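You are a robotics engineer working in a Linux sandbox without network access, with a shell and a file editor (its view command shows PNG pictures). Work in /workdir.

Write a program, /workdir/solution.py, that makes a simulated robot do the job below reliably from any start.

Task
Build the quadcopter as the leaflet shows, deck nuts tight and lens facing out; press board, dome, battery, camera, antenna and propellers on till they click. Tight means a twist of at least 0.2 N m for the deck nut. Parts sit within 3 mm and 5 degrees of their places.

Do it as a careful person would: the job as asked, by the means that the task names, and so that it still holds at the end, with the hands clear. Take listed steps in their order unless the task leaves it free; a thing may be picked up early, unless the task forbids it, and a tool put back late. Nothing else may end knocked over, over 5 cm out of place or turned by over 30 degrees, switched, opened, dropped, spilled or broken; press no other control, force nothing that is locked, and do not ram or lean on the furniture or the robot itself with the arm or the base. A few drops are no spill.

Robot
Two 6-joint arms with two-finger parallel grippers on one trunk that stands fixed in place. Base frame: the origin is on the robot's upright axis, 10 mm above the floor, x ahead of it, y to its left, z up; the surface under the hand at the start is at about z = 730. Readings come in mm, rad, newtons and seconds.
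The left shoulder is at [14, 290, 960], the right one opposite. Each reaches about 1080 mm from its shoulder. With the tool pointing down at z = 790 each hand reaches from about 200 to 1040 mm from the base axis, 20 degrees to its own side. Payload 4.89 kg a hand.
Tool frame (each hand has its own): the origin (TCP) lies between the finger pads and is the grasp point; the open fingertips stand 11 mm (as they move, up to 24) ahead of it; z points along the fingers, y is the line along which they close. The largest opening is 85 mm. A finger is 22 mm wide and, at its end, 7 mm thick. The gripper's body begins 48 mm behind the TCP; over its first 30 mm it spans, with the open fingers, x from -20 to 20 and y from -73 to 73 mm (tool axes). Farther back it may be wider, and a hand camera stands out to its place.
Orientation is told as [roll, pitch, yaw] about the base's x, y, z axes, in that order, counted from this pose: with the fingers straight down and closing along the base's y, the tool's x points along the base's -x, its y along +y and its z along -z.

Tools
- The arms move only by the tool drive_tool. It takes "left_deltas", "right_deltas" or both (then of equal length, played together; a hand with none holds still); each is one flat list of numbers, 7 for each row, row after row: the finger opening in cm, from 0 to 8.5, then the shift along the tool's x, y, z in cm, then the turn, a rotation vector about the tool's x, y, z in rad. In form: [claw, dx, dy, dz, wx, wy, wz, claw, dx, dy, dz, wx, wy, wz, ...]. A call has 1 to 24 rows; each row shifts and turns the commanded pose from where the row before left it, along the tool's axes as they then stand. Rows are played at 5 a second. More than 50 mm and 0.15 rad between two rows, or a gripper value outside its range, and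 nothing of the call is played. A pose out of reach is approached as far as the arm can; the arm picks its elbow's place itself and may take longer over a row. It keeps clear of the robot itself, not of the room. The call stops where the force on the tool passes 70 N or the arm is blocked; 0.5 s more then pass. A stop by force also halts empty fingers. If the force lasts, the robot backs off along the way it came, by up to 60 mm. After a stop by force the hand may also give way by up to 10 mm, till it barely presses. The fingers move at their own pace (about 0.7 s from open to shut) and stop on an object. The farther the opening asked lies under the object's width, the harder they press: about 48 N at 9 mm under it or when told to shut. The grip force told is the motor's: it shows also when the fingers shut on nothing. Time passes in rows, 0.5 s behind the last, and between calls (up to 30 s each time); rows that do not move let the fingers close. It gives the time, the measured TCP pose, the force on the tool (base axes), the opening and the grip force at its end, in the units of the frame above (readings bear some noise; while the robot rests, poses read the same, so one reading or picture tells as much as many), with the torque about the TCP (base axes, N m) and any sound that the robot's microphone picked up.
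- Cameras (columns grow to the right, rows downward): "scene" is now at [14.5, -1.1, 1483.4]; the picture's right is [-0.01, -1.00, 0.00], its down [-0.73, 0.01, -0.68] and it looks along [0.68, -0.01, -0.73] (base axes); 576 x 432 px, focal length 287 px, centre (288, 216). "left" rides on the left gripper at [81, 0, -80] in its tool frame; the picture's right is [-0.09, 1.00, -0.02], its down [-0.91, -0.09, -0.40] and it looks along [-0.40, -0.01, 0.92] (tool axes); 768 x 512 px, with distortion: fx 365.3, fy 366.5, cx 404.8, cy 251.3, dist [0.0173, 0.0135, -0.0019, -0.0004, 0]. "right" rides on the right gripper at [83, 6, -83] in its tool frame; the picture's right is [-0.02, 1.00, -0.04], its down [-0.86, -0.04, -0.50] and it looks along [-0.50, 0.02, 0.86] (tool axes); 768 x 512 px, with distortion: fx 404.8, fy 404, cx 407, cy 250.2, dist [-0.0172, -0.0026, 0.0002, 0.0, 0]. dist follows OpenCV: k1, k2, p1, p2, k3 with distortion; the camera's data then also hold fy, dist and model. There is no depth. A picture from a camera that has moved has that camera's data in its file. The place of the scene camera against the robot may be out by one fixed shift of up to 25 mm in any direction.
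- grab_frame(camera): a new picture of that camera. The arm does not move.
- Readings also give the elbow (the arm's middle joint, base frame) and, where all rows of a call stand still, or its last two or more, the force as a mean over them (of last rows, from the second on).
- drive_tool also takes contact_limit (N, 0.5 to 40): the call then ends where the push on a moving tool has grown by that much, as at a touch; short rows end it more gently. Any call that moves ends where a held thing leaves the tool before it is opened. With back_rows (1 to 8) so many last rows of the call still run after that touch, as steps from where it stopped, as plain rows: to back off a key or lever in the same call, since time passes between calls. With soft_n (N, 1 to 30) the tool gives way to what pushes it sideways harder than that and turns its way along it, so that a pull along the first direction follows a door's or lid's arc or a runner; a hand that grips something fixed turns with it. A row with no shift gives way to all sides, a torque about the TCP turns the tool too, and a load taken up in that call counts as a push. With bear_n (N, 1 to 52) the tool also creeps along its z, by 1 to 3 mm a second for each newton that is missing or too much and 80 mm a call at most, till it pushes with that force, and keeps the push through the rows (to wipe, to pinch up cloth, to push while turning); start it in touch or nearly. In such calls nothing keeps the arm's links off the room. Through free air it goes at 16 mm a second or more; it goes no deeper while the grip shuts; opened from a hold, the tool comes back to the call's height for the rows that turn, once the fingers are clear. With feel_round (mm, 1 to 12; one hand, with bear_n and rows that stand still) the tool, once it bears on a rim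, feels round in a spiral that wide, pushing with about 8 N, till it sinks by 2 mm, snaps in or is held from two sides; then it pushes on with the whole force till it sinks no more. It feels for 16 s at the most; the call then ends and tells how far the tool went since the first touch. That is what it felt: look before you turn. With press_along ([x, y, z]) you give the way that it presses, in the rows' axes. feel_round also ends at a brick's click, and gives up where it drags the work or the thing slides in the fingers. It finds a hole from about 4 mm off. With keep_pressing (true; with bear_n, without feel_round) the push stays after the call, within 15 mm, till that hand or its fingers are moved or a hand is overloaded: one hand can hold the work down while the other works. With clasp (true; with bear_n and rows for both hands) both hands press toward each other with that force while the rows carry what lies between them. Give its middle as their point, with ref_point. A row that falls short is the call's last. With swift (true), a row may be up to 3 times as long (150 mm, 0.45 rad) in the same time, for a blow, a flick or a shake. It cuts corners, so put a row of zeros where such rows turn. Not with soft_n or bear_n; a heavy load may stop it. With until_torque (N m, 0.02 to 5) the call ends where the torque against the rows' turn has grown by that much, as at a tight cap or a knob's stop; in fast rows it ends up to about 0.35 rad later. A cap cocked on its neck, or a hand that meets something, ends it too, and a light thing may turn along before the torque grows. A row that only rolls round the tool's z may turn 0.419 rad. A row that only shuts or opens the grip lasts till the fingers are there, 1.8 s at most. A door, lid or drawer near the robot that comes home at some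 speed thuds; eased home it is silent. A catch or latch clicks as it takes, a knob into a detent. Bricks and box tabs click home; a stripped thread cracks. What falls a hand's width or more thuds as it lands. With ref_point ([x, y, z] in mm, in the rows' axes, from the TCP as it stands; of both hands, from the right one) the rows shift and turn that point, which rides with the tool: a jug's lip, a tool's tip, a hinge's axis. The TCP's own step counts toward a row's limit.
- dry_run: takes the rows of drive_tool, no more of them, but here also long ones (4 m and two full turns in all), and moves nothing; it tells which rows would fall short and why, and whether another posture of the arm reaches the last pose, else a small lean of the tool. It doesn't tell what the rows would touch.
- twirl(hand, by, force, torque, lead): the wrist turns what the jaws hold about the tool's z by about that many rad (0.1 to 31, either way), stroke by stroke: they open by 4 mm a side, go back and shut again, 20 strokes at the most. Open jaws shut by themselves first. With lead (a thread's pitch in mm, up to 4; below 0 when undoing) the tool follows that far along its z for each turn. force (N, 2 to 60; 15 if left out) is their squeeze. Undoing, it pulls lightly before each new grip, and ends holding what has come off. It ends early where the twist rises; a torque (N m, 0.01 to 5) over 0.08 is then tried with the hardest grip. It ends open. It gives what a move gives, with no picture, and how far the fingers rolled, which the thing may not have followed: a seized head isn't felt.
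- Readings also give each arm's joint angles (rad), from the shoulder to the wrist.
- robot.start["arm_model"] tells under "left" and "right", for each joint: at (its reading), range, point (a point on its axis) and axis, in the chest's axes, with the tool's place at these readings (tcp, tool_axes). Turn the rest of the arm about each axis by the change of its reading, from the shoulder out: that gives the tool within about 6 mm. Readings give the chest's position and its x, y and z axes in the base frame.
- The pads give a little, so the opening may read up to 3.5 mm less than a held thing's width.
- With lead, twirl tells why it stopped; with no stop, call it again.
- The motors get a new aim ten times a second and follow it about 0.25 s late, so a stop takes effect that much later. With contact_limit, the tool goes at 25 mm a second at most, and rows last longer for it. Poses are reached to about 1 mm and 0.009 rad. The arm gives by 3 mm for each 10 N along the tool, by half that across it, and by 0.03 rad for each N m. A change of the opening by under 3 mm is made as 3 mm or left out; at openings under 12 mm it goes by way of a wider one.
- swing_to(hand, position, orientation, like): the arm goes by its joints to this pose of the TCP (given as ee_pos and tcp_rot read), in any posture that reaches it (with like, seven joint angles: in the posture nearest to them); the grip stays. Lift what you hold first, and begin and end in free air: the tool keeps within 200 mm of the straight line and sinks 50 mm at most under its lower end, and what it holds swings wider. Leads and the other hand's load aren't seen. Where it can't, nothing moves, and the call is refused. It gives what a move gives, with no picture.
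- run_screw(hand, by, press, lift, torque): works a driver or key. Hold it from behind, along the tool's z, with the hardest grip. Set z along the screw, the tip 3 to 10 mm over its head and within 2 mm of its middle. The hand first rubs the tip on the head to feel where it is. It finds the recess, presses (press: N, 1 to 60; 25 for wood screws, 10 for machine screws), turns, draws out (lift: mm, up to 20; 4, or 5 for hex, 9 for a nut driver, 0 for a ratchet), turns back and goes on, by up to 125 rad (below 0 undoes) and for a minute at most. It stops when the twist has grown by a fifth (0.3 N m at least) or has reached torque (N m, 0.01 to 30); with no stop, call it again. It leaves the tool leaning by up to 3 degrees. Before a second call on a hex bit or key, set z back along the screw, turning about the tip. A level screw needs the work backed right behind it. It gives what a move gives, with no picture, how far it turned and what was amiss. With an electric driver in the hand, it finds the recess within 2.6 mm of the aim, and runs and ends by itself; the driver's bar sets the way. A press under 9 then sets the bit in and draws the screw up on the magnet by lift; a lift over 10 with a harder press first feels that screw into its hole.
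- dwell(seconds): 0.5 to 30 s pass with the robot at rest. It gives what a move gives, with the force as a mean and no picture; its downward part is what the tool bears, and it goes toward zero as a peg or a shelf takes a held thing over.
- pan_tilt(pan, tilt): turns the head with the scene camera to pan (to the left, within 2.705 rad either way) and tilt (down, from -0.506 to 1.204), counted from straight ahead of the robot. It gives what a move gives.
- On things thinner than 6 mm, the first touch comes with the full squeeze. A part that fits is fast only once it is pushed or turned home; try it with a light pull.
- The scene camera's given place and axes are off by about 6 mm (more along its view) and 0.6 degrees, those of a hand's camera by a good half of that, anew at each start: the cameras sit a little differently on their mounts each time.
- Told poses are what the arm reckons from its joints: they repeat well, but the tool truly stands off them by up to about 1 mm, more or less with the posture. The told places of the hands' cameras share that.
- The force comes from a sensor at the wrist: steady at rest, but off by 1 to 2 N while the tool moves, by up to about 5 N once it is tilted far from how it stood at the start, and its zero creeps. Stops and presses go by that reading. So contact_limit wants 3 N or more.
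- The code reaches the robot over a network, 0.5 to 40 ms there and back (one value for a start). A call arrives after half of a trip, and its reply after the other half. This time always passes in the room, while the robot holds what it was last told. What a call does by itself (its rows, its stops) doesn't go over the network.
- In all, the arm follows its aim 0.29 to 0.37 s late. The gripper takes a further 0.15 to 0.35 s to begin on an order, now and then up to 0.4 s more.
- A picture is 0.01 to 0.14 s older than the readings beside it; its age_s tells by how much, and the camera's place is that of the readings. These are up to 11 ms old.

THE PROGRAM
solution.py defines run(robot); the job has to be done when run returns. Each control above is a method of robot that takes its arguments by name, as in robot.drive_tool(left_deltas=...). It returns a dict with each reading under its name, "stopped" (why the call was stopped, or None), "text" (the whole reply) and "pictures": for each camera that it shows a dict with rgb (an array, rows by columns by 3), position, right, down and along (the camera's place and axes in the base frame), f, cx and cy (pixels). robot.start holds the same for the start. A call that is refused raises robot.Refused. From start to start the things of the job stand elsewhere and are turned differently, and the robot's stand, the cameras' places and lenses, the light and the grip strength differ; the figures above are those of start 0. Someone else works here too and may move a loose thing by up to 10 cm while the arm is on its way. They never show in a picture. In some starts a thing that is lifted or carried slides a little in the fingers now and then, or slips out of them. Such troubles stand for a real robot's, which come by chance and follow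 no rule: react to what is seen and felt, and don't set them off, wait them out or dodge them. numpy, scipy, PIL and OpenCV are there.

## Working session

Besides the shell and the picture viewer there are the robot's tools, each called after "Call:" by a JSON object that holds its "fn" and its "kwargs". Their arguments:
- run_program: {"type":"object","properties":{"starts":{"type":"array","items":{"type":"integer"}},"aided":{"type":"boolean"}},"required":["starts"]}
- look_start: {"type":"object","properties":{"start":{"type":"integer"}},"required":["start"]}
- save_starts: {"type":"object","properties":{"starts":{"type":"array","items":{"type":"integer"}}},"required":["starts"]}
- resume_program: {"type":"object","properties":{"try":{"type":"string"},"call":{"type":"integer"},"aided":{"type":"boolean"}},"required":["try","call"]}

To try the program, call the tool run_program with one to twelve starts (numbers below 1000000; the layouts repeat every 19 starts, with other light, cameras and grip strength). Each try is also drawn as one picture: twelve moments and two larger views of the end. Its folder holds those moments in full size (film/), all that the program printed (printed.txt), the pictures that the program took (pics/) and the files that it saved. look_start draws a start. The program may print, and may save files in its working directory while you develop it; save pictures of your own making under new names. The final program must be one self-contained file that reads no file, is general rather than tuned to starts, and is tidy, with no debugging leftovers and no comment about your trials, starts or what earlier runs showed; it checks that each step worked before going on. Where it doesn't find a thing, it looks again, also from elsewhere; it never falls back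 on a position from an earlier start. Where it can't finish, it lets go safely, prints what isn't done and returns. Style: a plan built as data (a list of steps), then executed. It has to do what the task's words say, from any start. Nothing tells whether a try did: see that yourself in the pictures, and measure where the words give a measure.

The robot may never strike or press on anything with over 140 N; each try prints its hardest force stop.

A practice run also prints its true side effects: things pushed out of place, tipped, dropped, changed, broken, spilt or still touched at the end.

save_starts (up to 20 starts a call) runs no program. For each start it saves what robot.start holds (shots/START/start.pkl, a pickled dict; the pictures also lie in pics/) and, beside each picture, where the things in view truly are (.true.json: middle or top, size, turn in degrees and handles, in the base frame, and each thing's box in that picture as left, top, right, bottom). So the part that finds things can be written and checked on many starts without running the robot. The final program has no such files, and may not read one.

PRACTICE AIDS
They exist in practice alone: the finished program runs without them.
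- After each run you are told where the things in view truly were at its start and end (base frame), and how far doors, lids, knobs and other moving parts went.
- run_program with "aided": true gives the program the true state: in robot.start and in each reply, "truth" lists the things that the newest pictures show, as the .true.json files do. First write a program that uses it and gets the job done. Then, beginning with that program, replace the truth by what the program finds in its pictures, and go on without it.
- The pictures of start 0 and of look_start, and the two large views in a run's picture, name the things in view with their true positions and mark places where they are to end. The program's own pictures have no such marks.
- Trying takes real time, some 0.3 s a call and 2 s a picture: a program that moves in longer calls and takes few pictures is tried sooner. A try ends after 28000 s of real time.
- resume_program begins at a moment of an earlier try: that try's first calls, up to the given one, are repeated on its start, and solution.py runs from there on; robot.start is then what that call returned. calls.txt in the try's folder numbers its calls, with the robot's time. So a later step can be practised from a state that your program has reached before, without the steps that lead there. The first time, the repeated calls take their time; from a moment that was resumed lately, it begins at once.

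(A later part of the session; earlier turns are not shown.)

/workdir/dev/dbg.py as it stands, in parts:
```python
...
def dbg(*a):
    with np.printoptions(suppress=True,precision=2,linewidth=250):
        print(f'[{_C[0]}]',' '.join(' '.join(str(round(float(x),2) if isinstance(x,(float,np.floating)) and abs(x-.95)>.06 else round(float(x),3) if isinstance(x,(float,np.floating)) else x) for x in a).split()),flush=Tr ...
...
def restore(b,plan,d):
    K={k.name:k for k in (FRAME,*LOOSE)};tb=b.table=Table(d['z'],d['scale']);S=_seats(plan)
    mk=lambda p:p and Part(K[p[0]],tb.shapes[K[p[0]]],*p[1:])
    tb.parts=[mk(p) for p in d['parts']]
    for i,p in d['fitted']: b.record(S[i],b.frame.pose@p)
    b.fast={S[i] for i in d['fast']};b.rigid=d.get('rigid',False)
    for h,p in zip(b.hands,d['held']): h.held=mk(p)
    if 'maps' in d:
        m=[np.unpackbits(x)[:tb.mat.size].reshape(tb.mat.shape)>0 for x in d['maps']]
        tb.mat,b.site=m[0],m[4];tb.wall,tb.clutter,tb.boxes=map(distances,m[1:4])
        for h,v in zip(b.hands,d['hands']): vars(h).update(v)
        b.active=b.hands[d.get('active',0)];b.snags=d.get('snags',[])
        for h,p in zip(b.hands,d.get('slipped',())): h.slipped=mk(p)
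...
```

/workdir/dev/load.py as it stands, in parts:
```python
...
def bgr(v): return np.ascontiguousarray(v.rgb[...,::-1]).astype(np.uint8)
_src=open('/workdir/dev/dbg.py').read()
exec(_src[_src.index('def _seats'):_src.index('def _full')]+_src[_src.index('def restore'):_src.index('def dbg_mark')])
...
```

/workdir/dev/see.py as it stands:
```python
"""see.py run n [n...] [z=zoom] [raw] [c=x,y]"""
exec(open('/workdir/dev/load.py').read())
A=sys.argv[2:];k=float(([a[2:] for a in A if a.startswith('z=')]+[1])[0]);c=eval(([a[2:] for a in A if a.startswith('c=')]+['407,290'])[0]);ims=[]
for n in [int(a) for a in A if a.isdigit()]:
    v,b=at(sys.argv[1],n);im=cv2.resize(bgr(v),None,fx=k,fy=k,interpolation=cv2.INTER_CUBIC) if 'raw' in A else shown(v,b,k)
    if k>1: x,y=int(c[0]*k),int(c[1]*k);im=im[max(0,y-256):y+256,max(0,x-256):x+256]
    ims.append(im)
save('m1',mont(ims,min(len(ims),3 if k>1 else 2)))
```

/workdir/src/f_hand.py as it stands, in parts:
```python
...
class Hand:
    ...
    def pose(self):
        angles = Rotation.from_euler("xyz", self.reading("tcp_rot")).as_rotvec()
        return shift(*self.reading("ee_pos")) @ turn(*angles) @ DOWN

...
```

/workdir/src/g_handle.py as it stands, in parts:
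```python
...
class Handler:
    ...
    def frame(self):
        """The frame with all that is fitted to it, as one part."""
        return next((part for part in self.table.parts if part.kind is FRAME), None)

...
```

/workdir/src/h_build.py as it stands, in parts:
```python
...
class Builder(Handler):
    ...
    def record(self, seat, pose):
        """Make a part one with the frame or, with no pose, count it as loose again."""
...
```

View /workdir/v/m1.png

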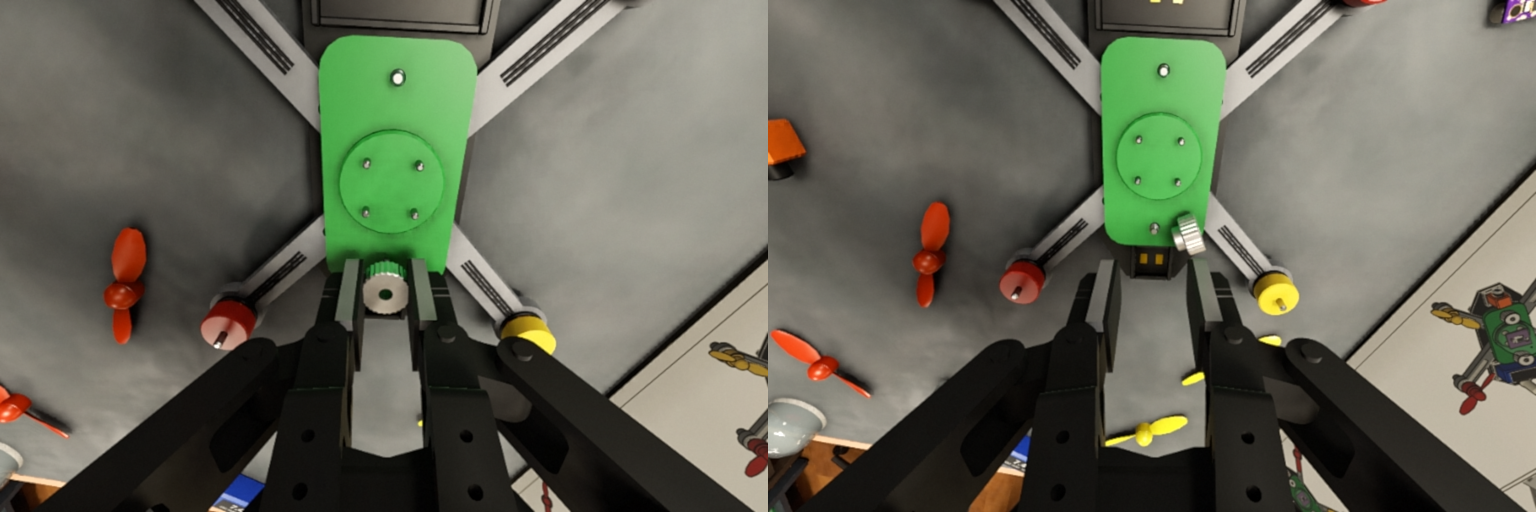

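```bash
cd /workdir && dev/lg 026_start43 270 327 120 | grep -v host
```

```text
[270] . l 474.1 [625.7 81.1 789.6] F [0.2 0.2 0.4] Tz -0.03 w 18.0 93.4
[271] . l 475.6 [625.8 81.1 789.5] F [-3.2 2.2 13.9] Tz -0.03 w 18.0 93.4
[272] . l 480.0 [625.6 81. 788.7] F [-3.4 1.8 13.4] Tz 0.07 w 17.6 93.8
[272] STROKE -0.8 2.79 0.0
[273] . l 481.1 [624.9 81.8 788.7] F [ 1.5 -1.3 -0.1] Tz -0.02 w 17.6 93.7
[274] . l 483.0 [625. 81.8 788.7] F [ 0.5 0. -0.1] Tz -0.01 w 27.2 0.2
[275] . l 486.6 [625.1 82. 788.2] F [ 0.7 0.1 -0.8] Tz 0.0 w 27.2 0.1
[276] follow frame 0.895 [ 0.85 0.56 0. -0. -0. -0.12] True
[277] . l 488.1 [625.1 81. 790.4] F [ 0.2 0.2 -0.6] Tz 0.0 w 27.2 0.1
[278] . l 490.1 [625.1 81.1 790.4] F [ 0.1 0.6 -0.3] Tz -0.01 w 18.0 93.7
[279] . l 491.6 [625.1 81.2 790.4] F [-0.2 -0.5 11.7] Tz -0.02 w 18.0 93.3
[280] . l 493.0 [624.7 81. 790.2] F [0.4 0.3 0.3] Tz -0.07 w 17.6 93.7 the torque grew by the amount asked; the commande
[281] . l 494.1 [624.7 81. 790.1] F [-5. 2.6 20.5] Tz 0.05 w 17.6 94.2
[282] . l 495.1 [624.7 81. 790.1] F [-4.3 2.7 18.1] Tz 0.05 w 17.6 93.7
[283] . l 496.2 [624.7 80.9 790.1] F [-4.4 2.3 18.2] Tz 0.08 w 17.6 93.8
[284] . l 497.3 [624.7 80.9 790.1] F [-4.1 1.9 17.9] Tz 0.13 w 17.6 94.0
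[285] . l 498.4 [624.7 80.9 790.1] F [-4.6 2.4 18.1] Tz 0.1 w 17.6 93.9
[286] . l 499.5 [624.7 80.9 790.1] F [-4.2 2.4 18.3] Tz 0.11 w 17.6 93.8
[287] . l 500.6 [624.7 81. 790. ] F [-4.2 2.7 17.8] Tz 0.09 w 17.6 94.0
[288] . l 501.7 [624.7 81. 790. ] F [-4.4 2.4 18. ] Tz 0.14 w 17.6 93.9
[289] . l 502.8 [624.8 81. 790. ] F [-4.4 2.5 18. ] Tz 0.16 w 17.6 94.1
[290] . l 503.9 [624.8 81. 790. ] F [-3.7 2.8 18.3] Tz 0.15 w 17.6 94.2
[291] . l 505.0 [624.8 81.1 790. ] F [-3.8 2.9 17.8] Tz 0.16 w 17.2 94.0
[292] . l 506.1 [624.9 81.1 790. ] F [-4.4 2.9 17.6] Tz 0.17 w 17.2 93.9
[293] . l 507.2 [625. 81.2 790. ] F [-4.6 3.2 17.6] Tz 0.17 w 17.2 93.6
[294] . l 508.3 [625. 81.2 789.9] F [-4.4 3. 17.6] Tz 0.18 w 17.2 93.8
[295] . l 509.4 [625.3 80.8 789.9] F [-3.5 1.3 17.7] Tz 0.17 w 17.2 93.9
[296] . l 510.4 [625.4 80.7 789.9] F [-3.7 2.8 18. ] Tz 0.19 w 17.2 93.0
[297] . l 511.5 [625.8 80. 789.8] F [ 0.2 -0.5 16.5] Tz 0.21 w 17.2 93.4
[298] . l 512.6 [625.6 80.1 789.8] F [-0.5 -0.5 16.4] Tz 0.19 w 17.2 93.9
[299] . l 513.7 [625.7 79.7 789.8] F [-0.8 0. 17.9] Tz 0.22 w 17.2 93.8
[300] . l 514.8 [625.6 80.1 789.7] F [-1.6 0.6 18.5] Tz 0.2 w 17.2 94.0
[301] . l 515.9 [625.5 79.9 789.8] F [-1.2 -1.4 19.4] Tz 0.22 w 17.6 93.6
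[302] . l 517.0 [625.5 79.5 789.8] F [-0.8 -2. 17.3] Tz 0.23 w 17.6 93.9
[303] . l 518.1 [625.4 80. 789.7] F [-3.4 -0.2 17.7] Tz 0.19 w 17.6 94.0
[304] . l 519.2 [625.7 80. 789.7] F [-0.1 -0.9 17.5] Tz 0.19 w 17.6 93.7
[305] . l 520.3 [625.7 79.5 789.7] F [-0.2 -1.3 16.9] Tz 0.19 w 17.6 93.6
[306] . l 521.4 [625.6 79.8 789.7] F [-0.2 0.4 16.9] Tz 0.24 w 17.6 93.6
[307] . l 522.5 [625.6 79.8 789.7] F [-0.2 -0.5 17.3] Tz 0.28 w 17.6 93.9
[308] . l 523.5 [625.3 79.5 789.7] F [-1. -1. 17.5] Tz 0.25 w 17.6 94.0
[309] . l 524.6 [625.8 80. 789.7] F [ 0.2 0.3 17.4] Tz 0.26 w 17.6 92.9
[310] . l 525.7 [625.5 79.6 789.7] F [-1.6 -0.3 20.1] Tz 0.26 w 17.6 93.8
[311] . l 526.8 [625.7 80. 789.7] F [-0.2 -0.7 17.2] Tz 0.24 w 17.6 93.6
[312] . l 527.9 [625.5 79.8 789.7] F [-0.8 -1. 16.5] Tz 0.23 w 17.6 94.0
[313] . l 529.0 [625.9 80.3 789.7] F [ 0.2 0. 17.1] Tz 0.25 w 17.6 93.2
[314] . l 530.1 [625.9 80.3 789.7] F [-0.5 0.2 17. ] Tz 0.26 w 17.6 93.4
[315] . l 531.2 [625.5 80.2 789.7] F [-0.3 -0.4 16.7] Tz 0.26 w 17.6 93.5
[316] . l 532.3 [625.3 79.9 789.8] F [-4. -0.3 18.5] Tz 0.27 w 17.6 93.9
[317] . l 533.4 [626.1 80.7 789.9] F [-2.3 0.8 17.2] Tz 0.25 w 17.6 94.3
[318] . l 534.5 [626. 80.4 789.9] F [-0.8 1.8 17.8] Tz 0.28 w 17.6 93.6
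[319] . l 535.6 [626.2 80.7 789.9] F [-0.9 2. 17.9] Tz 0.25 w 17.6 93.8
[320] . l 536.7 [626.1 80.5 789.9] F [-1.4 1.8 17.9] Tz 0.27 w 17.6 93.6
[321] . l 537.8 [625.7 80.5 789.9] F [-1.8 -0.7 17.7] Tz 0.23 w 17.6 93.9
[322] . l 538.9 [625.8 80.5 789.9] F [ 0.1 -0.3 17.4] Tz 0.31 w 17.6 93.6
[322] STROKE -0.5 2.14 0.32
[323] . l 540.5 [625.9 80.5 789.9] F [0.5 0.8 2.8] Tz 0.09 w 17.6 93.6
[324] . l 541.6 [625.9 80.5 789.9] F [0.3 0.7 2.7] Tz 0.09 w 17.6 93.6
[325] . l 543.9 [625.9 80.5 788.8] F [0.5 0.8 0. ] Tz 0.0 w 28.0 0.0
[326] . l 545.4 [625.8 80.5 829.1] F [0.3 1.1 0. ] Tz -0.04 w 28.0 0.0
[327] follow frame 0.04 [-0.81 0.71 -0. 0. 0. -0.97] True
[327] follow frame 0.11 [ 2.47 -15.65 -0. 0. 0. 26.27] True
[327] follow frame 0.04 [-0.81 0.71 -0. 0. 0. -0.97] True
[327] SETBACK the quadcopter is not where it was
[327] ===== 7 recover cpu 83.43
```

```bash
cd /workdir && dev/lg 026_start41 759 784 125 | grep -v host; dev/lg 026_start41 828 835 125 | grep -v host;  echo; dev/lg 026_start41 648 691 125 | grep -E "PRESS|snap|GAP"
```

```text
[759] regard 1.13 [ 0.02 -0.04 -0. 0. -0. -0. ]
[759] follow frame 1.27 [-0.61 0.17 -0. 0. -0. -0.02] True
[760] . l 1294.9 [751.1 -60.4 785.3] F [-1. -0.4 0.9] Tz 0.02 w 18.9 73.8
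[761] regard 1.11 [-0.02 0.01 -0. 0. -0. -0. ]
[761] follow frame 1.05 [ 0.18 -0.12 0. -0. 0. -0.04] True
[762] . l 1296.9 [751.3 -67.4 787.6] F [-0.1 1.1 -0.1] Tz 0.0 w 18.9 73.9
[763] . l 1298.1 [751. -67.2 782. ] F [-0.1 0.9 -0.1] Tz -0.01 w 18.9 74.2
[764] . l 1299.2 [751.9 -67.1 780.8] F [-0.1 0.7 0.3] Tz 0.0 w 18.9 74.2
[765] . l 1301.5 [752.1 -65.2 780.7] F [0.3 0.4 4. ] Tz -0.01 w 18.9 73.5
[766] . l 1302.7 [752. -65.6 780.7] F [-0.8 -0.1 0.6] Tz 0.01 w 18.9 73.4 the force on the tool changed by as much as was ask
[767] . l 1304.3 [751.9 -65.3 780.6] F [-1.1 -2.1 7.4] Tz 0.03 w 18.9 74.0
[767] GAP camera [0 0] [ 3.24 -2.99 4.35 0.16 -0.1 -0.07] 4.35
[768] . l 1305.3 [751.2 -65.4 782.6] F [-0.6 -0.1 -0.1] Tz 0.01 w 18.9 74.0
[769] regard 1.001 [ 0.02 0.02 -0. -0. -0. -0. ]
[769] follow frame 1.1 [ 3.47 1.33 0. 0. -0. -3.63] True
[770] . l 1307.2 [752.1 -70.8 786.7] F [0.1 0.9 0.5] Tz -0.01 w 18.9 74.2
[771] . l 1308.4 [752. -70.8 781.4] F [-0.4 0.5 0.2] Tz -0.04 w 18.9 73.8
[772] . l 1310.7 [752.1 -69.5 780.9] F [-1. 0.5 5.2] Tz 0.02 w 18.9 73.9
[773] . l 1311.9 [752.1 -69.6 780.9] F [-0.6 -0.4 1.2] Tz 0.0 w 18.9 73.8 the force on the tool changed by as much as was ask
[774] . l 1313.5 [752. -69.2 780.9] F [-1. -1.7 7.3] Tz 0.02 w 18.9 74.3
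[774] GAP camera [0 0] [ 2.81 -2.92 4.65 0.1 -0.1 -0.16] 4.65
[775] . l 1314.6 [751.1 -69.4 781.9] F [-0.9 -0.3 0. ] Tz 0.0 w 18.9 73.7
[776] regard 1.02 [-0.06 -0. -0. 0. -0. -0. ]
[776] follow frame 0.993 [ 2.88 -0.17 -0. -0. 0. -2.59] True
[777] . l 1316.5 [751.8 -74.4 787.2] F [0.4 0.7 0. ] Tz 0.01 w 18.9 73.0
[778] . l 1317.7 [752.3 -74.4 781.9] F [-0.2 0.8 0.8] Tz -0.04 w 18.9 73.1
[779] . l 1320.0 [752.5 -73.1 779.4] F [-0.5 -0.4 0. ] Tz 0.01 w 18.9 73.4
[780] . l 1321.6 [752.6 -73.1 777.6] F [-0.6 -0.1 1. ] Tz 0.02 w 18.9 73.5 the force on the tool changed by as much as was as
[780] GAP camera [0.8 0. ] [ 3.26 -1.93 1.35 0.15 0.18 -0.04] 1.35
[781] . l 1322.6 [752.6 -73.1 777.6] F [-0.7 0.1 0.4] Tz 0.01 w 18.9 73.8
[782] . l 1324.5 [752.6 -73.1 777.6] F [-0.8 -0.3 0.7] Tz 0.02 w 28.1 0.1
[783] . l 1325.9 [752.3 -73.1 817.3] F [-1. 0.2 -0.4] Tz 0.02 w 28.1 0.0
[784] follow frame 1.12 [ 2.89 -0.49 0. -0. -0. -1.55] True
[784] INSPECT camera 1.03 [-0. -0.04 1.85 -0.02 -0.02 0.86]
[828] regard 1.12 [ 0.11 0.01 0. -0. 0. 0. ]
[828] follow frame 1.37 [ 0.23 -0.31 -0. 0. -0. 0.06] True
[829] . r 1402.9 [671. 26.7 780.6] F [0.1 0.2 0.1] Tz -0.01 w 52.4 73.2
[830] regard 1.06 [ 0.02 -0. 0. -0. 0. 0. ]
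[830] follow frame 1.29 [-0.05 -0.11 0. -0. 0. 0.06] True
[831] . r 1404.7 [670.4 28.8 784.3] F [ 0.5 0.2 -0.7] Tz -0.03 w 52.4 72.7
[832] . r 1405.9 [670. 28.9 778.5] F [ 0.5 -0.2 0.1] Tz -0.01 w 52.4 73.0
[833] . r 1408.2 [667.1 26.6 774. ] F [0.3 0.1 0. ] Tz 0.0 w 52.4 72.6
[834] . r 1409.6 [667.2 26.7 773.5] F [-0.2 0.4 1. ] Tz -0.01 w 52.4 73.0 the force on the tool changed by as much as was ask
[834] GAP battery [0 0] [ 2.67 -2.94 1.23 -0.03 0.05 0.03] 1.23
[835] . r 1410.6 [667.2 26.7 773.5] F [-0.5 0.6 1. ] Tz -0.02 w 52.4 72.9

[651] GAP dome [0 0] [-0.02 -0.13 2.76 0.22 -0.03 -0.1 ] 2.76
[652] PRESS dome 12 -2.3 [ 0.4 -0.7 11.8]
[653] PRESS dome 22 -2.4 [ 0.8 0.1 21.4]
[654] PRESS dome 32 -2.5 [-1.5 -0.6 32.3]
[655] PRESS dome 42 -4.6 [-3.1 1.4 41.4]
[656] PRESS dome 52 -6.0 [ 0. 0.3 51.7]
[666] PRESS dome 12 -0.1 [-0.2 -0.4 12. ]
[667] PRESS dome 22 -0.2 [-2.4 0.4 21.9]
[668] PRESS dome 32 -0.3 [-3.4 0.3 32.8]
[669] PRESS dome 42 -1.1 [-4.1 1.8 41.5]
[670] PRESS dome 52 -4.3 [-3.9 0.1 52.3]
[681] PRESS dome 12 -0.4 [-0.9 0.2 11.8]
[682] PRESS dome 22 -0.6 [-1.1 0.7 21.1]
[683] PRESS dome 32 -0.7 [-3. 0.1 32.3]
[684] PRESS dome 42 -0.8 [-2.7 1.3 41.9]
[685] . l 1168.5 [704.4 -17.7 813.7] F [-4.4 0.9 53.5] Tz 0.01 w 0.0 63.8 {'heard': 'snap'}
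[685] PRESS dome 52 -2.0 [-4.4 0.9 53.5] snap
```

```bash
cd /workdir && dev/lg 026_start43 378 405 150 | grep -vE "host|\] \. "; echo; dev/lg 026_start43 449 466 150; python dev/see.py 026_start43 405 459
```

```text
[378] follow yellow propeller 1.14 [-0.08 0.18 0. -0. -0. 0.1 ] True
[378] follow battery 0.964 [ 1.19 -1.3 0. -0. 0. 0.15] True
[378] HUNT board [ 732.59 -132.4 739.7 ] [(4.58, 1.0, 2), (4.53, 0.99, 2), (4.46, 0.97, 4), (4.4, 0.96, 4), (3.53, 0.76, 6), (3.16, 0.67, 17), (2.97, 
[378] lettering -168.25 191.58
[378] STOCK 10 of 10 [('red propeller', 0.81, False)]
[378] ===== 7 screw a deck nut on cpu 126.2
[378] ===== 8 screw a deck nut on cpu 126.2
[378] pick red propeller right 0.0 [502.32 -72.49 734.08 -0. 0. 21.66] grip [ 0. 0. 24.53 0. 0. 0. ]
[380] follow red propeller 1.09 [ 0.55 0.76 -0. 0. 0. 0.45] True
[382] follow red propeller 1.07 [-0.28 -0.16 -0. -0. 0. -0.01] True
[385] follow red propeller 0.95 [ 0.08 1.21 0. 0. -0. -0.03] True
[385] in hand [-0.35 0.48 -0.55 0.02 -0.31 -0.09]
[388] regard 0.952 [-0.17 -0.04 0. 0. 0. 0. ]
[388] put [ 506. -134. 734.08 0. 0. 0. ] 0.0 0.31
[394] follow red propeller 1.11 [-0.28 -0.06 0.16 0.09 -0.09 -0.11] True
[394] site 7.42 129.05 [ 640. -30. 734.08 -0. -0. -123.18] frame [ 592.71 64.27 734.08 -0. -0. -153.18]
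[394] pick frame right 0.01 [ 592.71 64.27 734.08 -0. -0. -153.18] grip [ -7.46 0. 20.12 0. 0. 180. ]
[396] follow frame 0.61 [-0.44 -2.59 -0. -0. 0. 1.91] True
[398] follow frame 0.59 [ 0.15 0.21 0. 0. -0. -0.06] True
[402] follow frame 0.47 [ 0.11 -1.48 -0. -0. 0. 0.55] True
[402] in hand [ 0.22 -1.43 -0.77 0.02 -0.25 0.39]
[405] regard 0.23 [-0.17 -0.01 -0. -0. -0. 0. ]
[405] slid? 0.34 [ 1.64 0.08 -2.04 0.03 2.15 0.08]
[405] SLID 0.31 [ 1.64 0.08 -2.04 0.03 2.15 0.08]
[405] SETBACK the frame has shifted in the fingers
[405] ===== 8 recover cpu 138.57

[449] follow deck nut 1.17 [ 0.11 0.05 0. -0. 0. 0.59] True
[449] follow dome 0.993 [ 0.22 -0.09 -0. -0. 0. 3.75] True
[449] follow antenna 0.951 [ 0.01 -0.1 -0.08 -0.1 -0. -0.01] True
[449] follow yellow propeller 1.1 [-0.9 -0.32 -0. -0. 0. -0.26] True
[449] follow camera 0.89 [ 2.05 1.43 0. -0. -0. -2.02] True
[449] follow red propeller 0.91 [ 1.49 0.1 0.86 0.26 -0.77 -0.04] False
[449] follow yellow propeller 1.05 [-0.03 -0.41 0. 0. 0. 0.11] True
[449] follow battery 0.85 [-0.77 0.39 -0. -0. -0. 0.21] True
[449] lettering 2.03 114.87
[449] follow board 0.57 [ 0.21 -0.31 -0. 0. -0. -1.35] True
[449] follow red propeller 1.05 [-0.18 -0.63 0. 0. 0. -0.73] True
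[449] follow frame 0.85 [-0.02 0.37 -0. 0. -0. 0.08] True
[449] STOCK 10 of 10 [('red propeller', 0.81, False)]
[449] ===== 8 screw a deck nut on cpu 147.04
[449] pick deck nut left 0.22 [580.4 509.9 734.08 0. -0. -1.14] grip [ 0. 0. 27.33 0. 0. 30. ]
[450] . l 766.4 [579.9 510.2 829.3] F [ 0.5 -0.1 -0.5] Tz -0.01 w 28.0 0.1
[451] follow deck nut 1.29 [-0.44 -0.31 -0. -0. -0. -0.88] True
[452] . l 769.6 [580.5 510.1 776.5] F [ 0.8 -0.3 0. ] Tz 0.02 w 28.0 0.0
[453] follow deck nut 1.18 [ 0.04 0.01 -0. 0. -0. -2.62] True
[454] . l 771.4 [580.3 510.1 761.5] F [1.3 0.1 0. ] Tz 0.0 w 28.0 0.0
[455] . l 773.5 [580.3 510.1 761.5] F [1.2 0. 0.1] Tz 0.01 w 17.2 94.0
[456] follow deck nut 0.985 [ 0.05 0.87 -0. -0. 0. 3.44] True
[456] in hand [-0.39 0.07 -0.16 -0.11 0.11 3.4 ]
[457] . l 774.7 [580.5 510.2 781.2] F [ 0.7 -0.2 -0.7] Tz -0.01 w 17.2 93.2
[458] . l 778.5 [661.1 -0.4 833.4] F [ 0.8 0.1 -0.3] Tz 0.01 w 17.2 93.4
[459] regard 1.3 [ 0.06 -0.02 -0. 0. -0. -0. ]
[459] follow frame 0.8 [ 0.7 0.69 0. -0. -0. -0.15] True
[459] host None [ 0.28 -0.5 0. 0. 0. -0.25] 0.14
[460] . l 781.4 [661.9 -1.2 799.6] F [0.8 0. 1.8] Tz 0.01 w 17.2 93.5 the force on the tool changed by as much as was asked; the commanded pose now li
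[460] SETBACK something is in the way of the deck nut
[460] ===== 8 recover cpu 148.91
[461] . r 782.4 [ 330.1 -560. 1020.3] F [ 0.5 0.3 -0.2] Tz -0.03 w 85.2 0.2
[462] . r 783.3 [ 330.1 -560. 1020.3] F [ 0.2 0.4 -0.3] Tz -0.02 w 85.2 0.2
[463] . l 784.3 [661.9 -1.3 799.6] F [ 0.9 -0.1 -0.2] Tz 0.02 w 17.2 93.2
[464] . l 785.6 [661.5 -1.1 833.6] F [ 0.8 0. -1.1] Tz -0.03 w 17.2 93.5
[465] . l 787.4 [528.4 30.1 833.9] F [ 1.6 0. -0.6] Tz -0.01 w 17.2 93.9
[466] . l 789.7 [528.4 30.3 806.2] F [ 0.8 -0.4 -0.2] Tz 0.01 w 0.0 71.6 the held thing left the tool; the commanded pose is now the measured one
[466] SETBACK the deck nut has slipped out of the fingers
[466] ===== 8 recover cpu 149.02Traceback (most recent call last):
  File "/workdir/dev/see.py", line 5, in <module>
    v,b=at(sys.argv[1],n);im=cv2.resize(bgr(v),None,fx=k,fy=k,interpolation=cv2.INTER_CUBIC) if 'raw' in A else shown(v,b,k)
        ~~^^^^^^^^^^^^^^^
  File "<string>", line 28, in at
  File "<string>", line 30, in belief
  File "<string>", line 7, in restore
AttributeError: 'NoneType' object has no attribute 'pose'
```

View /workdir/v/m1.png

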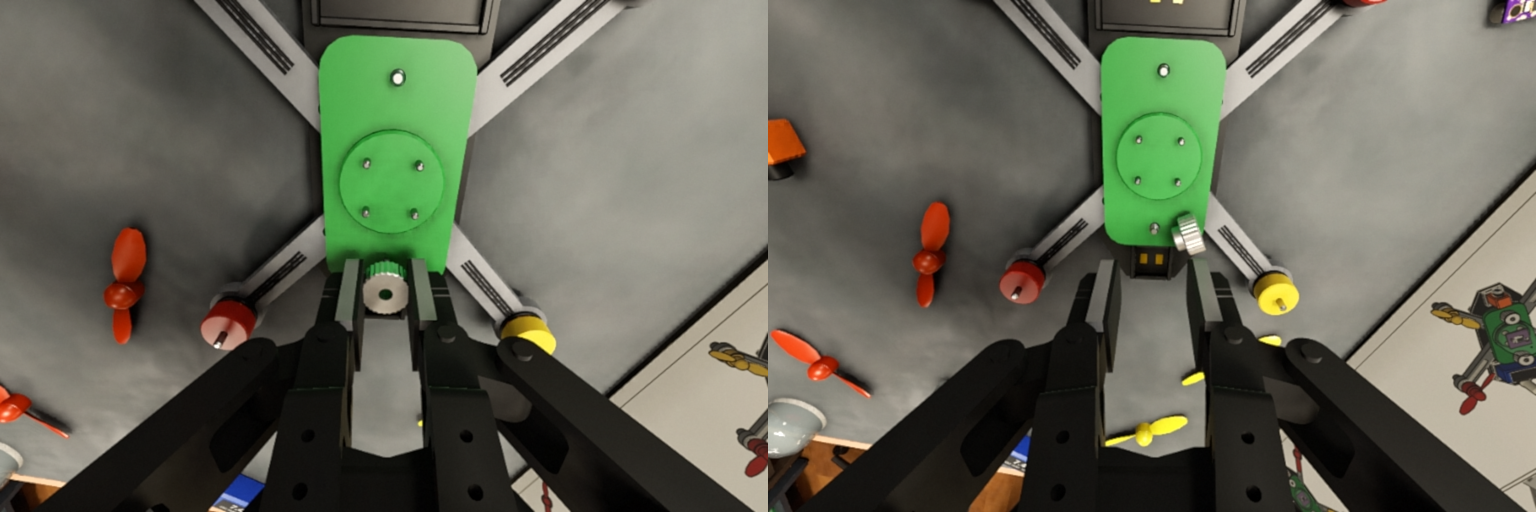

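```bash
cd /workdir && python - <<'E'
s=open('/workdir/dev/dbg.py').read()
s=s.replace("""    for i,p in d['fitted']: b.record(S[i],b.frame.pose@p)
""","""    H=[mk(p) for p in d['held']];tb.parts+=[p for p in H if p]
    for i,p in d['fitted']: b.record(S[i],b.frame.pose@p)
    tb.parts=[p for p in tb.parts if p not in H]
""").replace("for h,p in zip(b.hands,d['held']): h.held=mk(p)","for h,p in zip(b.hands,H): h.held=p")
open('/workdir/dev/dbg.py','w').write(s)
E
grep -E "=====|SETBACK|STOCK|GAP|pick" runs/026_start46/log.txt | cut -c1-150 | sed -n '14,80p'; tail -12 runs/026_start46/log.txt | cut -c1-160
```

```text
[141] pick yellow arm left 0.54 [ 429.33 -130.44 744.81 0.02 -8.9 0.19] grip [11.49 0. 24.56 0. 0. 0. ]
[157] GAP yellow arm [0 0] [-0.14 0.36 0.1 0.06 0.01 -0.4 ] 0.1
[161] ===== 5 lay a red arm on the frame cpu 73.9
[161] pick red arm left 0.78 [ 537.4 168.09 744.81 -13.03 -1.38 -167.43] grip [11.49 0. 24.56 0. 0. 0. ]
[177] GAP red arm [0 0] [ 0.1 -0.11 0.24 -0.17 0.05 0.11] 0.24
[181] ===== 6 lay a deck plate on the frame cpu 76.01
[181] pick deck plate left 6.21 [548.99 320.37 742.52 0. -0. 47.16] grip [ 0. 0. 20.74 0. 0. 0. ]
[185] SETBACK the fingers met something on their way to the deck plate
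[185] ===== 6 recover cpu 76.43
[225] STOCK 12 of 12 []
[225] ===== 6 lay a deck plate on the frame cpu 83.07
[225] pick deck plate left 6.24 [548.89 320.43 742.52 0. -0. 47.22] grip [ 0. 0. 20.74 0. 0. 180. ]
[228] SETBACK the fingers met something on their way to the deck plate
[228] ===== 6 recover cpu 83.42
[268] STOCK 12 of 12 []
[268] ===== 6 lay a deck plate on the frame cpu 90.11
[268] pick deck plate left 9.19 [548.94 320.41 742.52 0. -0. 47.25] grip [ 0. 0. 20.74 0. 0. 0. ]
[271] SETBACK the fingers met something on their way to the deck plate
[271] ===== 6 recover cpu 90.4
[311] STOCK 12 of 12 []
[311] ===== 6 lay a deck plate on the frame cpu 96.98
[311] pick deck plate left 9.22 [548.8 320.43 742.52 0. -0. 47.27] grip [ 0. 0. 20.74 0. 0. 180. ]
[314] SETBACK the fingers met something on their way to the deck plate
[314] ===== 6 recover cpu 97.33
[354] STOCK 12 of 12 []
[354] ===== 6 lay a deck plate on the frame cpu 103.74
[354] pick deck plate left 12.11 [548.86 320.5 742.52 0. -0. 47.21] grip [ 0. 0. 20.74 0. 0. 0. ]
[360] SETBACK the fingers met something on their way to the deck plate
[360] ===== 6 recover cpu 104.24
[400] STOCK 12 of 12 []
[400] ===== 6 lay a deck plate on the frame cpu 110.38
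[400] pick deck plate left 11.48 [548.9 320.51 742.52 0. -0. 47.21] grip [ 0. 0. 20.74 0. 0. 180. ]
[416] GAP deck plate [0 0] [-0.46 -0.4 0.07 -0.19 -0.09 -0.03] 0.07
[420] ===== 7 screw a deck nut on cpu 112.58
[420] pick deck nut left 0.24 [686.95 -62.03 742.52 0. -0. 0.1 ] grip [ 0. 0. 27.43 0. 0. -30. ]
[434] GAP deck nut [0 0] [-0.2 0.18 4.06 0.03 -0.16 -0.21] 4.06
[524] SETBACK the deck nut does not seem to sit on its seat
[524] ===== 7 recover cpu 120.05
[564] STOCK 10 of 10 []
[564] ===== 7 screw a deck nut on cpu 127.62
[564] ===== 8 screw a deck nut on cpu 127.62
[564] pick yellow propeller left 0.23 [763.73 -57.9 742.52 -0. -0. 103.01] grip [ 0. 0. 24.56 0. 0. 180. ]
[579] pick deck nut left 0.66 [423.7 282.55 742.52 0. 0. -30.01] grip [ 0. 0. 27.43 0. 0. 30. ]
[585] SETBACK the deck nut is not well between the fingers
[585] ===== 8 recover cpu 129.75
[625] STOCK 10 of 10 []
[625] ===== 8 screw a deck nut on cpu 141.6
[625] pick deck nut left 0.21 [388.9 188.43 742.52 0. 0. 164.35] grip [ 0. 0. 27.43 0. 0. 180. ]
[639] GAP deck nut [0 0] [-0.04 -0.25 3.41 -0.04 -0.14 -0.32] 3.41
[731] ===== 9 look the clamped arms over cpu 149.2
[741] ===== 10 press the board on cpu 154.98
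[741] pick board left 0.42 [583.15 163.59 742.52 0. 0. -56.34] grip [ 0. 0. 24.7 0. 0. 0. ]
[756] GAP board [0 0] [ 0.61 0.53 1.19 0.12 -0.04 0.11] 1.19
[763] ===== 11 press the dome on cpu 157.3
[763] pick dome right 0.63 [ 762.37 -244.61 742.52 -0. 0. 20.84] grip [ 0. 0. 24.83 0. 0. -30. ]
[780] GAP dome [0 0] [0.02 0.29 0.52 0.07 0.09 0.26] 0.52
[788] ===== 12 press the antenna on cpu 160.8
[788] pick antenna right 1.67 [ 477.24 -250.99 750.54 -129.12 5.55 120.41] grip [-20.35 0. 27.98 -84.5 0. 158.93]
[788] SETBACK a pose is out of reach
[783] PRESS dome 32 -1.2 [-3.3 -0.4 32.4] snap
[784] . r 1184.5 [627.9 -3.9 792.8] F [2.3 0.9 1.8] Tz 0.03 w 47.9 83.7
[785] . r 1185.5 [627.9 -3.9 792.8] F [2.4 1.1 1.8] Tz 0.02 w 47.9 83.8
[786] . r 1187.3 [627.8 -3.5 792.1] F [ 0.3 1.2 -0.6] Tz 0.02 w 54.5 0.3
[787] . r 1188.7 [626.8 -3.8 831.8] F [ 0.5 0.7 -0.7] Tz 0.01 w 54.5 0.0
[788] follow frame 1.25 [ 0.03 -0.43 -0. -0. 0. 0.01] True
[788] host deck plate [-0.04 0. -0. -0. -0. 0.03] 0.56
[788] INSPECT dome 1.13 [ 0.04 0.02 -0.39 0.04 -0.01 -179.58]
[788] ===== 12 press the antenna on cpu 160.8
[788] pick antenna right 1.67 [ 477.24 -250.99 750.54 -129.12 5.55 120.41] grip [-20.35 0. 27.98 -84.5 0. 158.93]
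[788] SETBACK a pose is out of reach
[788] END
```

```bash
cd /workdir && dev/lg 026_start46 181 185 130; dev/lg 026_start46 512 524 130;  dev/lg 026_start46 579 585 130; python dev/see.py 026_start46 183 524 581 583
```

```text
[181] follow frame 1.35 [ 0.2 -0.12 -0. 0. -0. -0.03] True
[181] host None [-0.1 0.05 0. -0. -0. 0.13] 0.45
[181] INSPECT red arm 1.14 [-0.01 -0.02 -0.22 0.06 -0.04 0.25]
[181] ===== 6 lay a deck plate on the frame cpu 76.01
[181] pick deck plate left 6.21 [548.99 320.37 742.52 0. -0. 47.16] grip [ 0. 0. 20.74 0. 0. 0. ]
[182] . l 305.0 [564.6 161.3 838.1] F [ 0.8 -1. -0.1] Tz 0.03 w 62.7 0.1
[183] . l 308.4 [549. 320.1 834.9] F [ 0. -0.7 0.7] Tz 0.03 w 62.7 0.0
[184] follow deck plate 1.19 [ 0.3 -0.11 -0. -0. -0. -0.04] True
[185] . l 311.2 [549.7 320.6 794.2] F [ 0.6 -0.2 1.9] Tz 0.04 w 62.7 0.3 the force on the tool changed by as much as was asked; th
[185] SETBACK the fingers met something on their way to the deck plate
[185] ===== 6 recover cpu 76.43
[512] . l 781.6 [600.8 -28.7 798.6] F [-0.8 2. 17.9] Tz 0.25 w 19.1 83.6
[513] . l 782.6 [601.2 -28.6 798.6] F [-1.2 1.7 17.2] Tz 0.26 w 19.1 83.6
[514] . l 783.6 [600.8 -29.6 798.6] F [-2.6 0.5 19.6] Tz 0.28 w 19.1 83.4
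[515] . l 784.6 [601.2 -29.7 798.6] F [-0.7 1.2 17.5] Tz 0.27 w 19.1 83.5
[516] . l 785.5 [600.7 -30.2 798.8] F [-2.1 -1.2 20.1] Tz 0.31 w 19.1 83.2
[517] . l 786.5 [600.7 -30.1 798.8] F [-1.1 -1.1 18.5] Tz 0.32 w 19.1 83.8
[518] . l 787.5 [600.9 -29.9 798.8] F [-1.5 -1.6 18.4] Tz 0.3 w 19.1 84.0
[519] . l 788.5 [601. -29.8 798.7] F [-1.7 -1.7 17.2] Tz 0.33 w 19.1 83.2
[519] STROKE -0.1 1.33 0.31
[520] . l 790.1 [600.9 -29.7 798.9] F [-1.5 -0.7 1.7] Tz 0.09 w 19.1 83.6
[521] . l 791.1 [600.9 -29.7 798.9] F [-1.9 -0.8 1.5] Tz 0.07 w 19.1 83.7
[522] . l 792.9 [600.9 -29.7 798.5] F [-0.8 -0.6 0.9] Tz 0.03 w 27.7 0.1
[523] . l 794.3 [600.7 -29.3 838.5] F [-0.2 -0.9 0.4] Tz 0.01 w 27.7 0.0
[524] follow frame 0.15 [-0.24 3.8 -0. 0. -0. -3.41] True
[524] follow frame 0.84 [ 1.9 13.27 -0. 0. -0. -15.91] True
[524] host None [-0.05 -0.24 0. 0. 0. -0.57] 0.4
[524] INSPECT deck nut 0.42 [ 0.01 -0.01 -1.45 0.02 0.01 -0.09]
[524] SETBACK the deck nut does not seem to sit on its seat
[524] ===== 7 recover cpu 120.05
[579] follow yellow propeller 1.15 [ 0.15 0.26 0.1 -0.14 0.23 0.08] True
[579] pick deck nut left 0.66 [423.7 282.55 742.52 0. 0. -30.01] grip [ 0. 0. 27.43 0. 0. 30. ]
[580] . l 874.2 [423.5 282.2 837.4] F [-0.7 -1.6 0.8] Tz 0.03 w 28.1 0.0
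[581] follow deck nut 1.25 [-0.02 -0.01 -0. -0. -0. 1.2 ] True
[582] . l 877.3 [423.3 282. 784.9] F [-1. -0.4 1.6] Tz 0.04 w 28.1 0.1
[583] follow deck nut 0.65 [ 0.01 -0.01 -0. -0. -0. -3.56] True
[584] . l 879.0 [423.7 282. 769.1] F [-0.2 -0.7 1.3] Tz 0.03 w 28.1 0.1
[585] . l 880.8 [423.7 282. 769.1] F [-0.2 -1.2 1.3] Tz 0.03 w 0.0 67.3
[585] SETBACK the deck nut is not well between the fingers
[585] ===== 8 recover cpu 129.75Traceback (most recent call last):
  File "/workdir/dev/see.py", line 5, in <module>
    v,b=at(sys.argv[1],n);im=cv2.resize(bgr(v),None,fx=k,fy=k,interpolation=cv2.INTER_CUBIC) if 'raw' in A else shown(v,b,k)
        ~~^^^^^^^^^^^^^^^
  File "<string>", line 28, in at
  File "<string>", line 9, in loadv
FileNotFoundError: [Errno 2] No such file or directory: '/workdir/runs/026_start46/v0183.pkl'
```

View /workdir/v/m1.png

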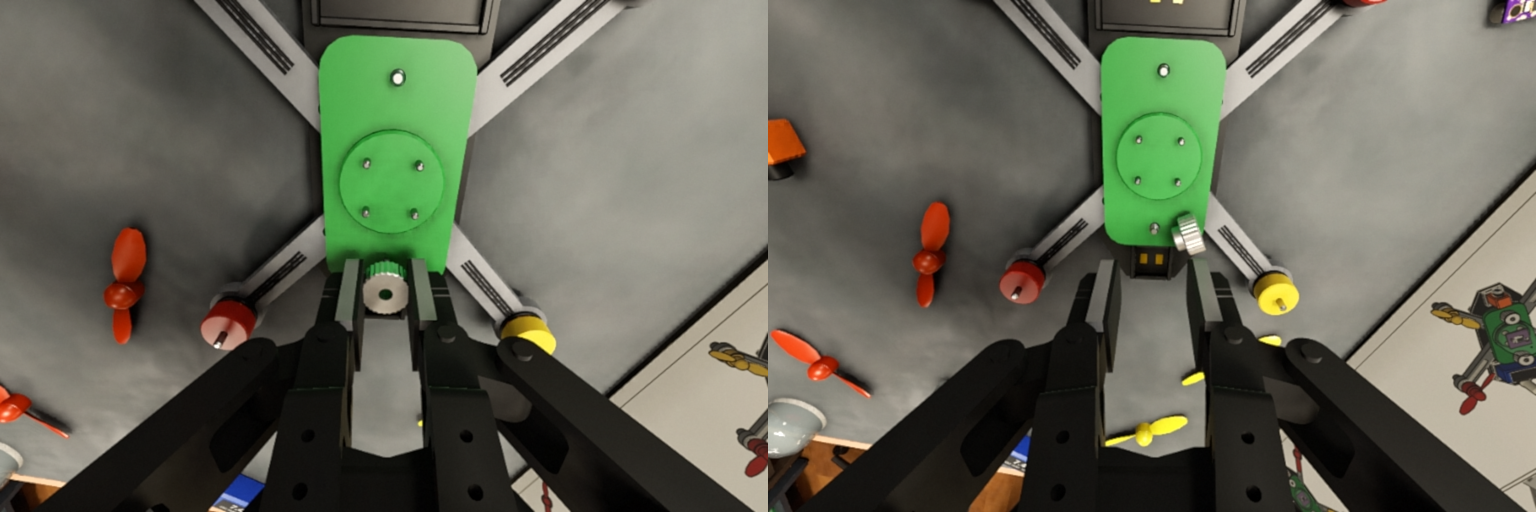

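```bash
cd /workdir && rm v/m1.png; python dev/see.py 026_start46 184 524 581 583
```

```text
(no output)
```

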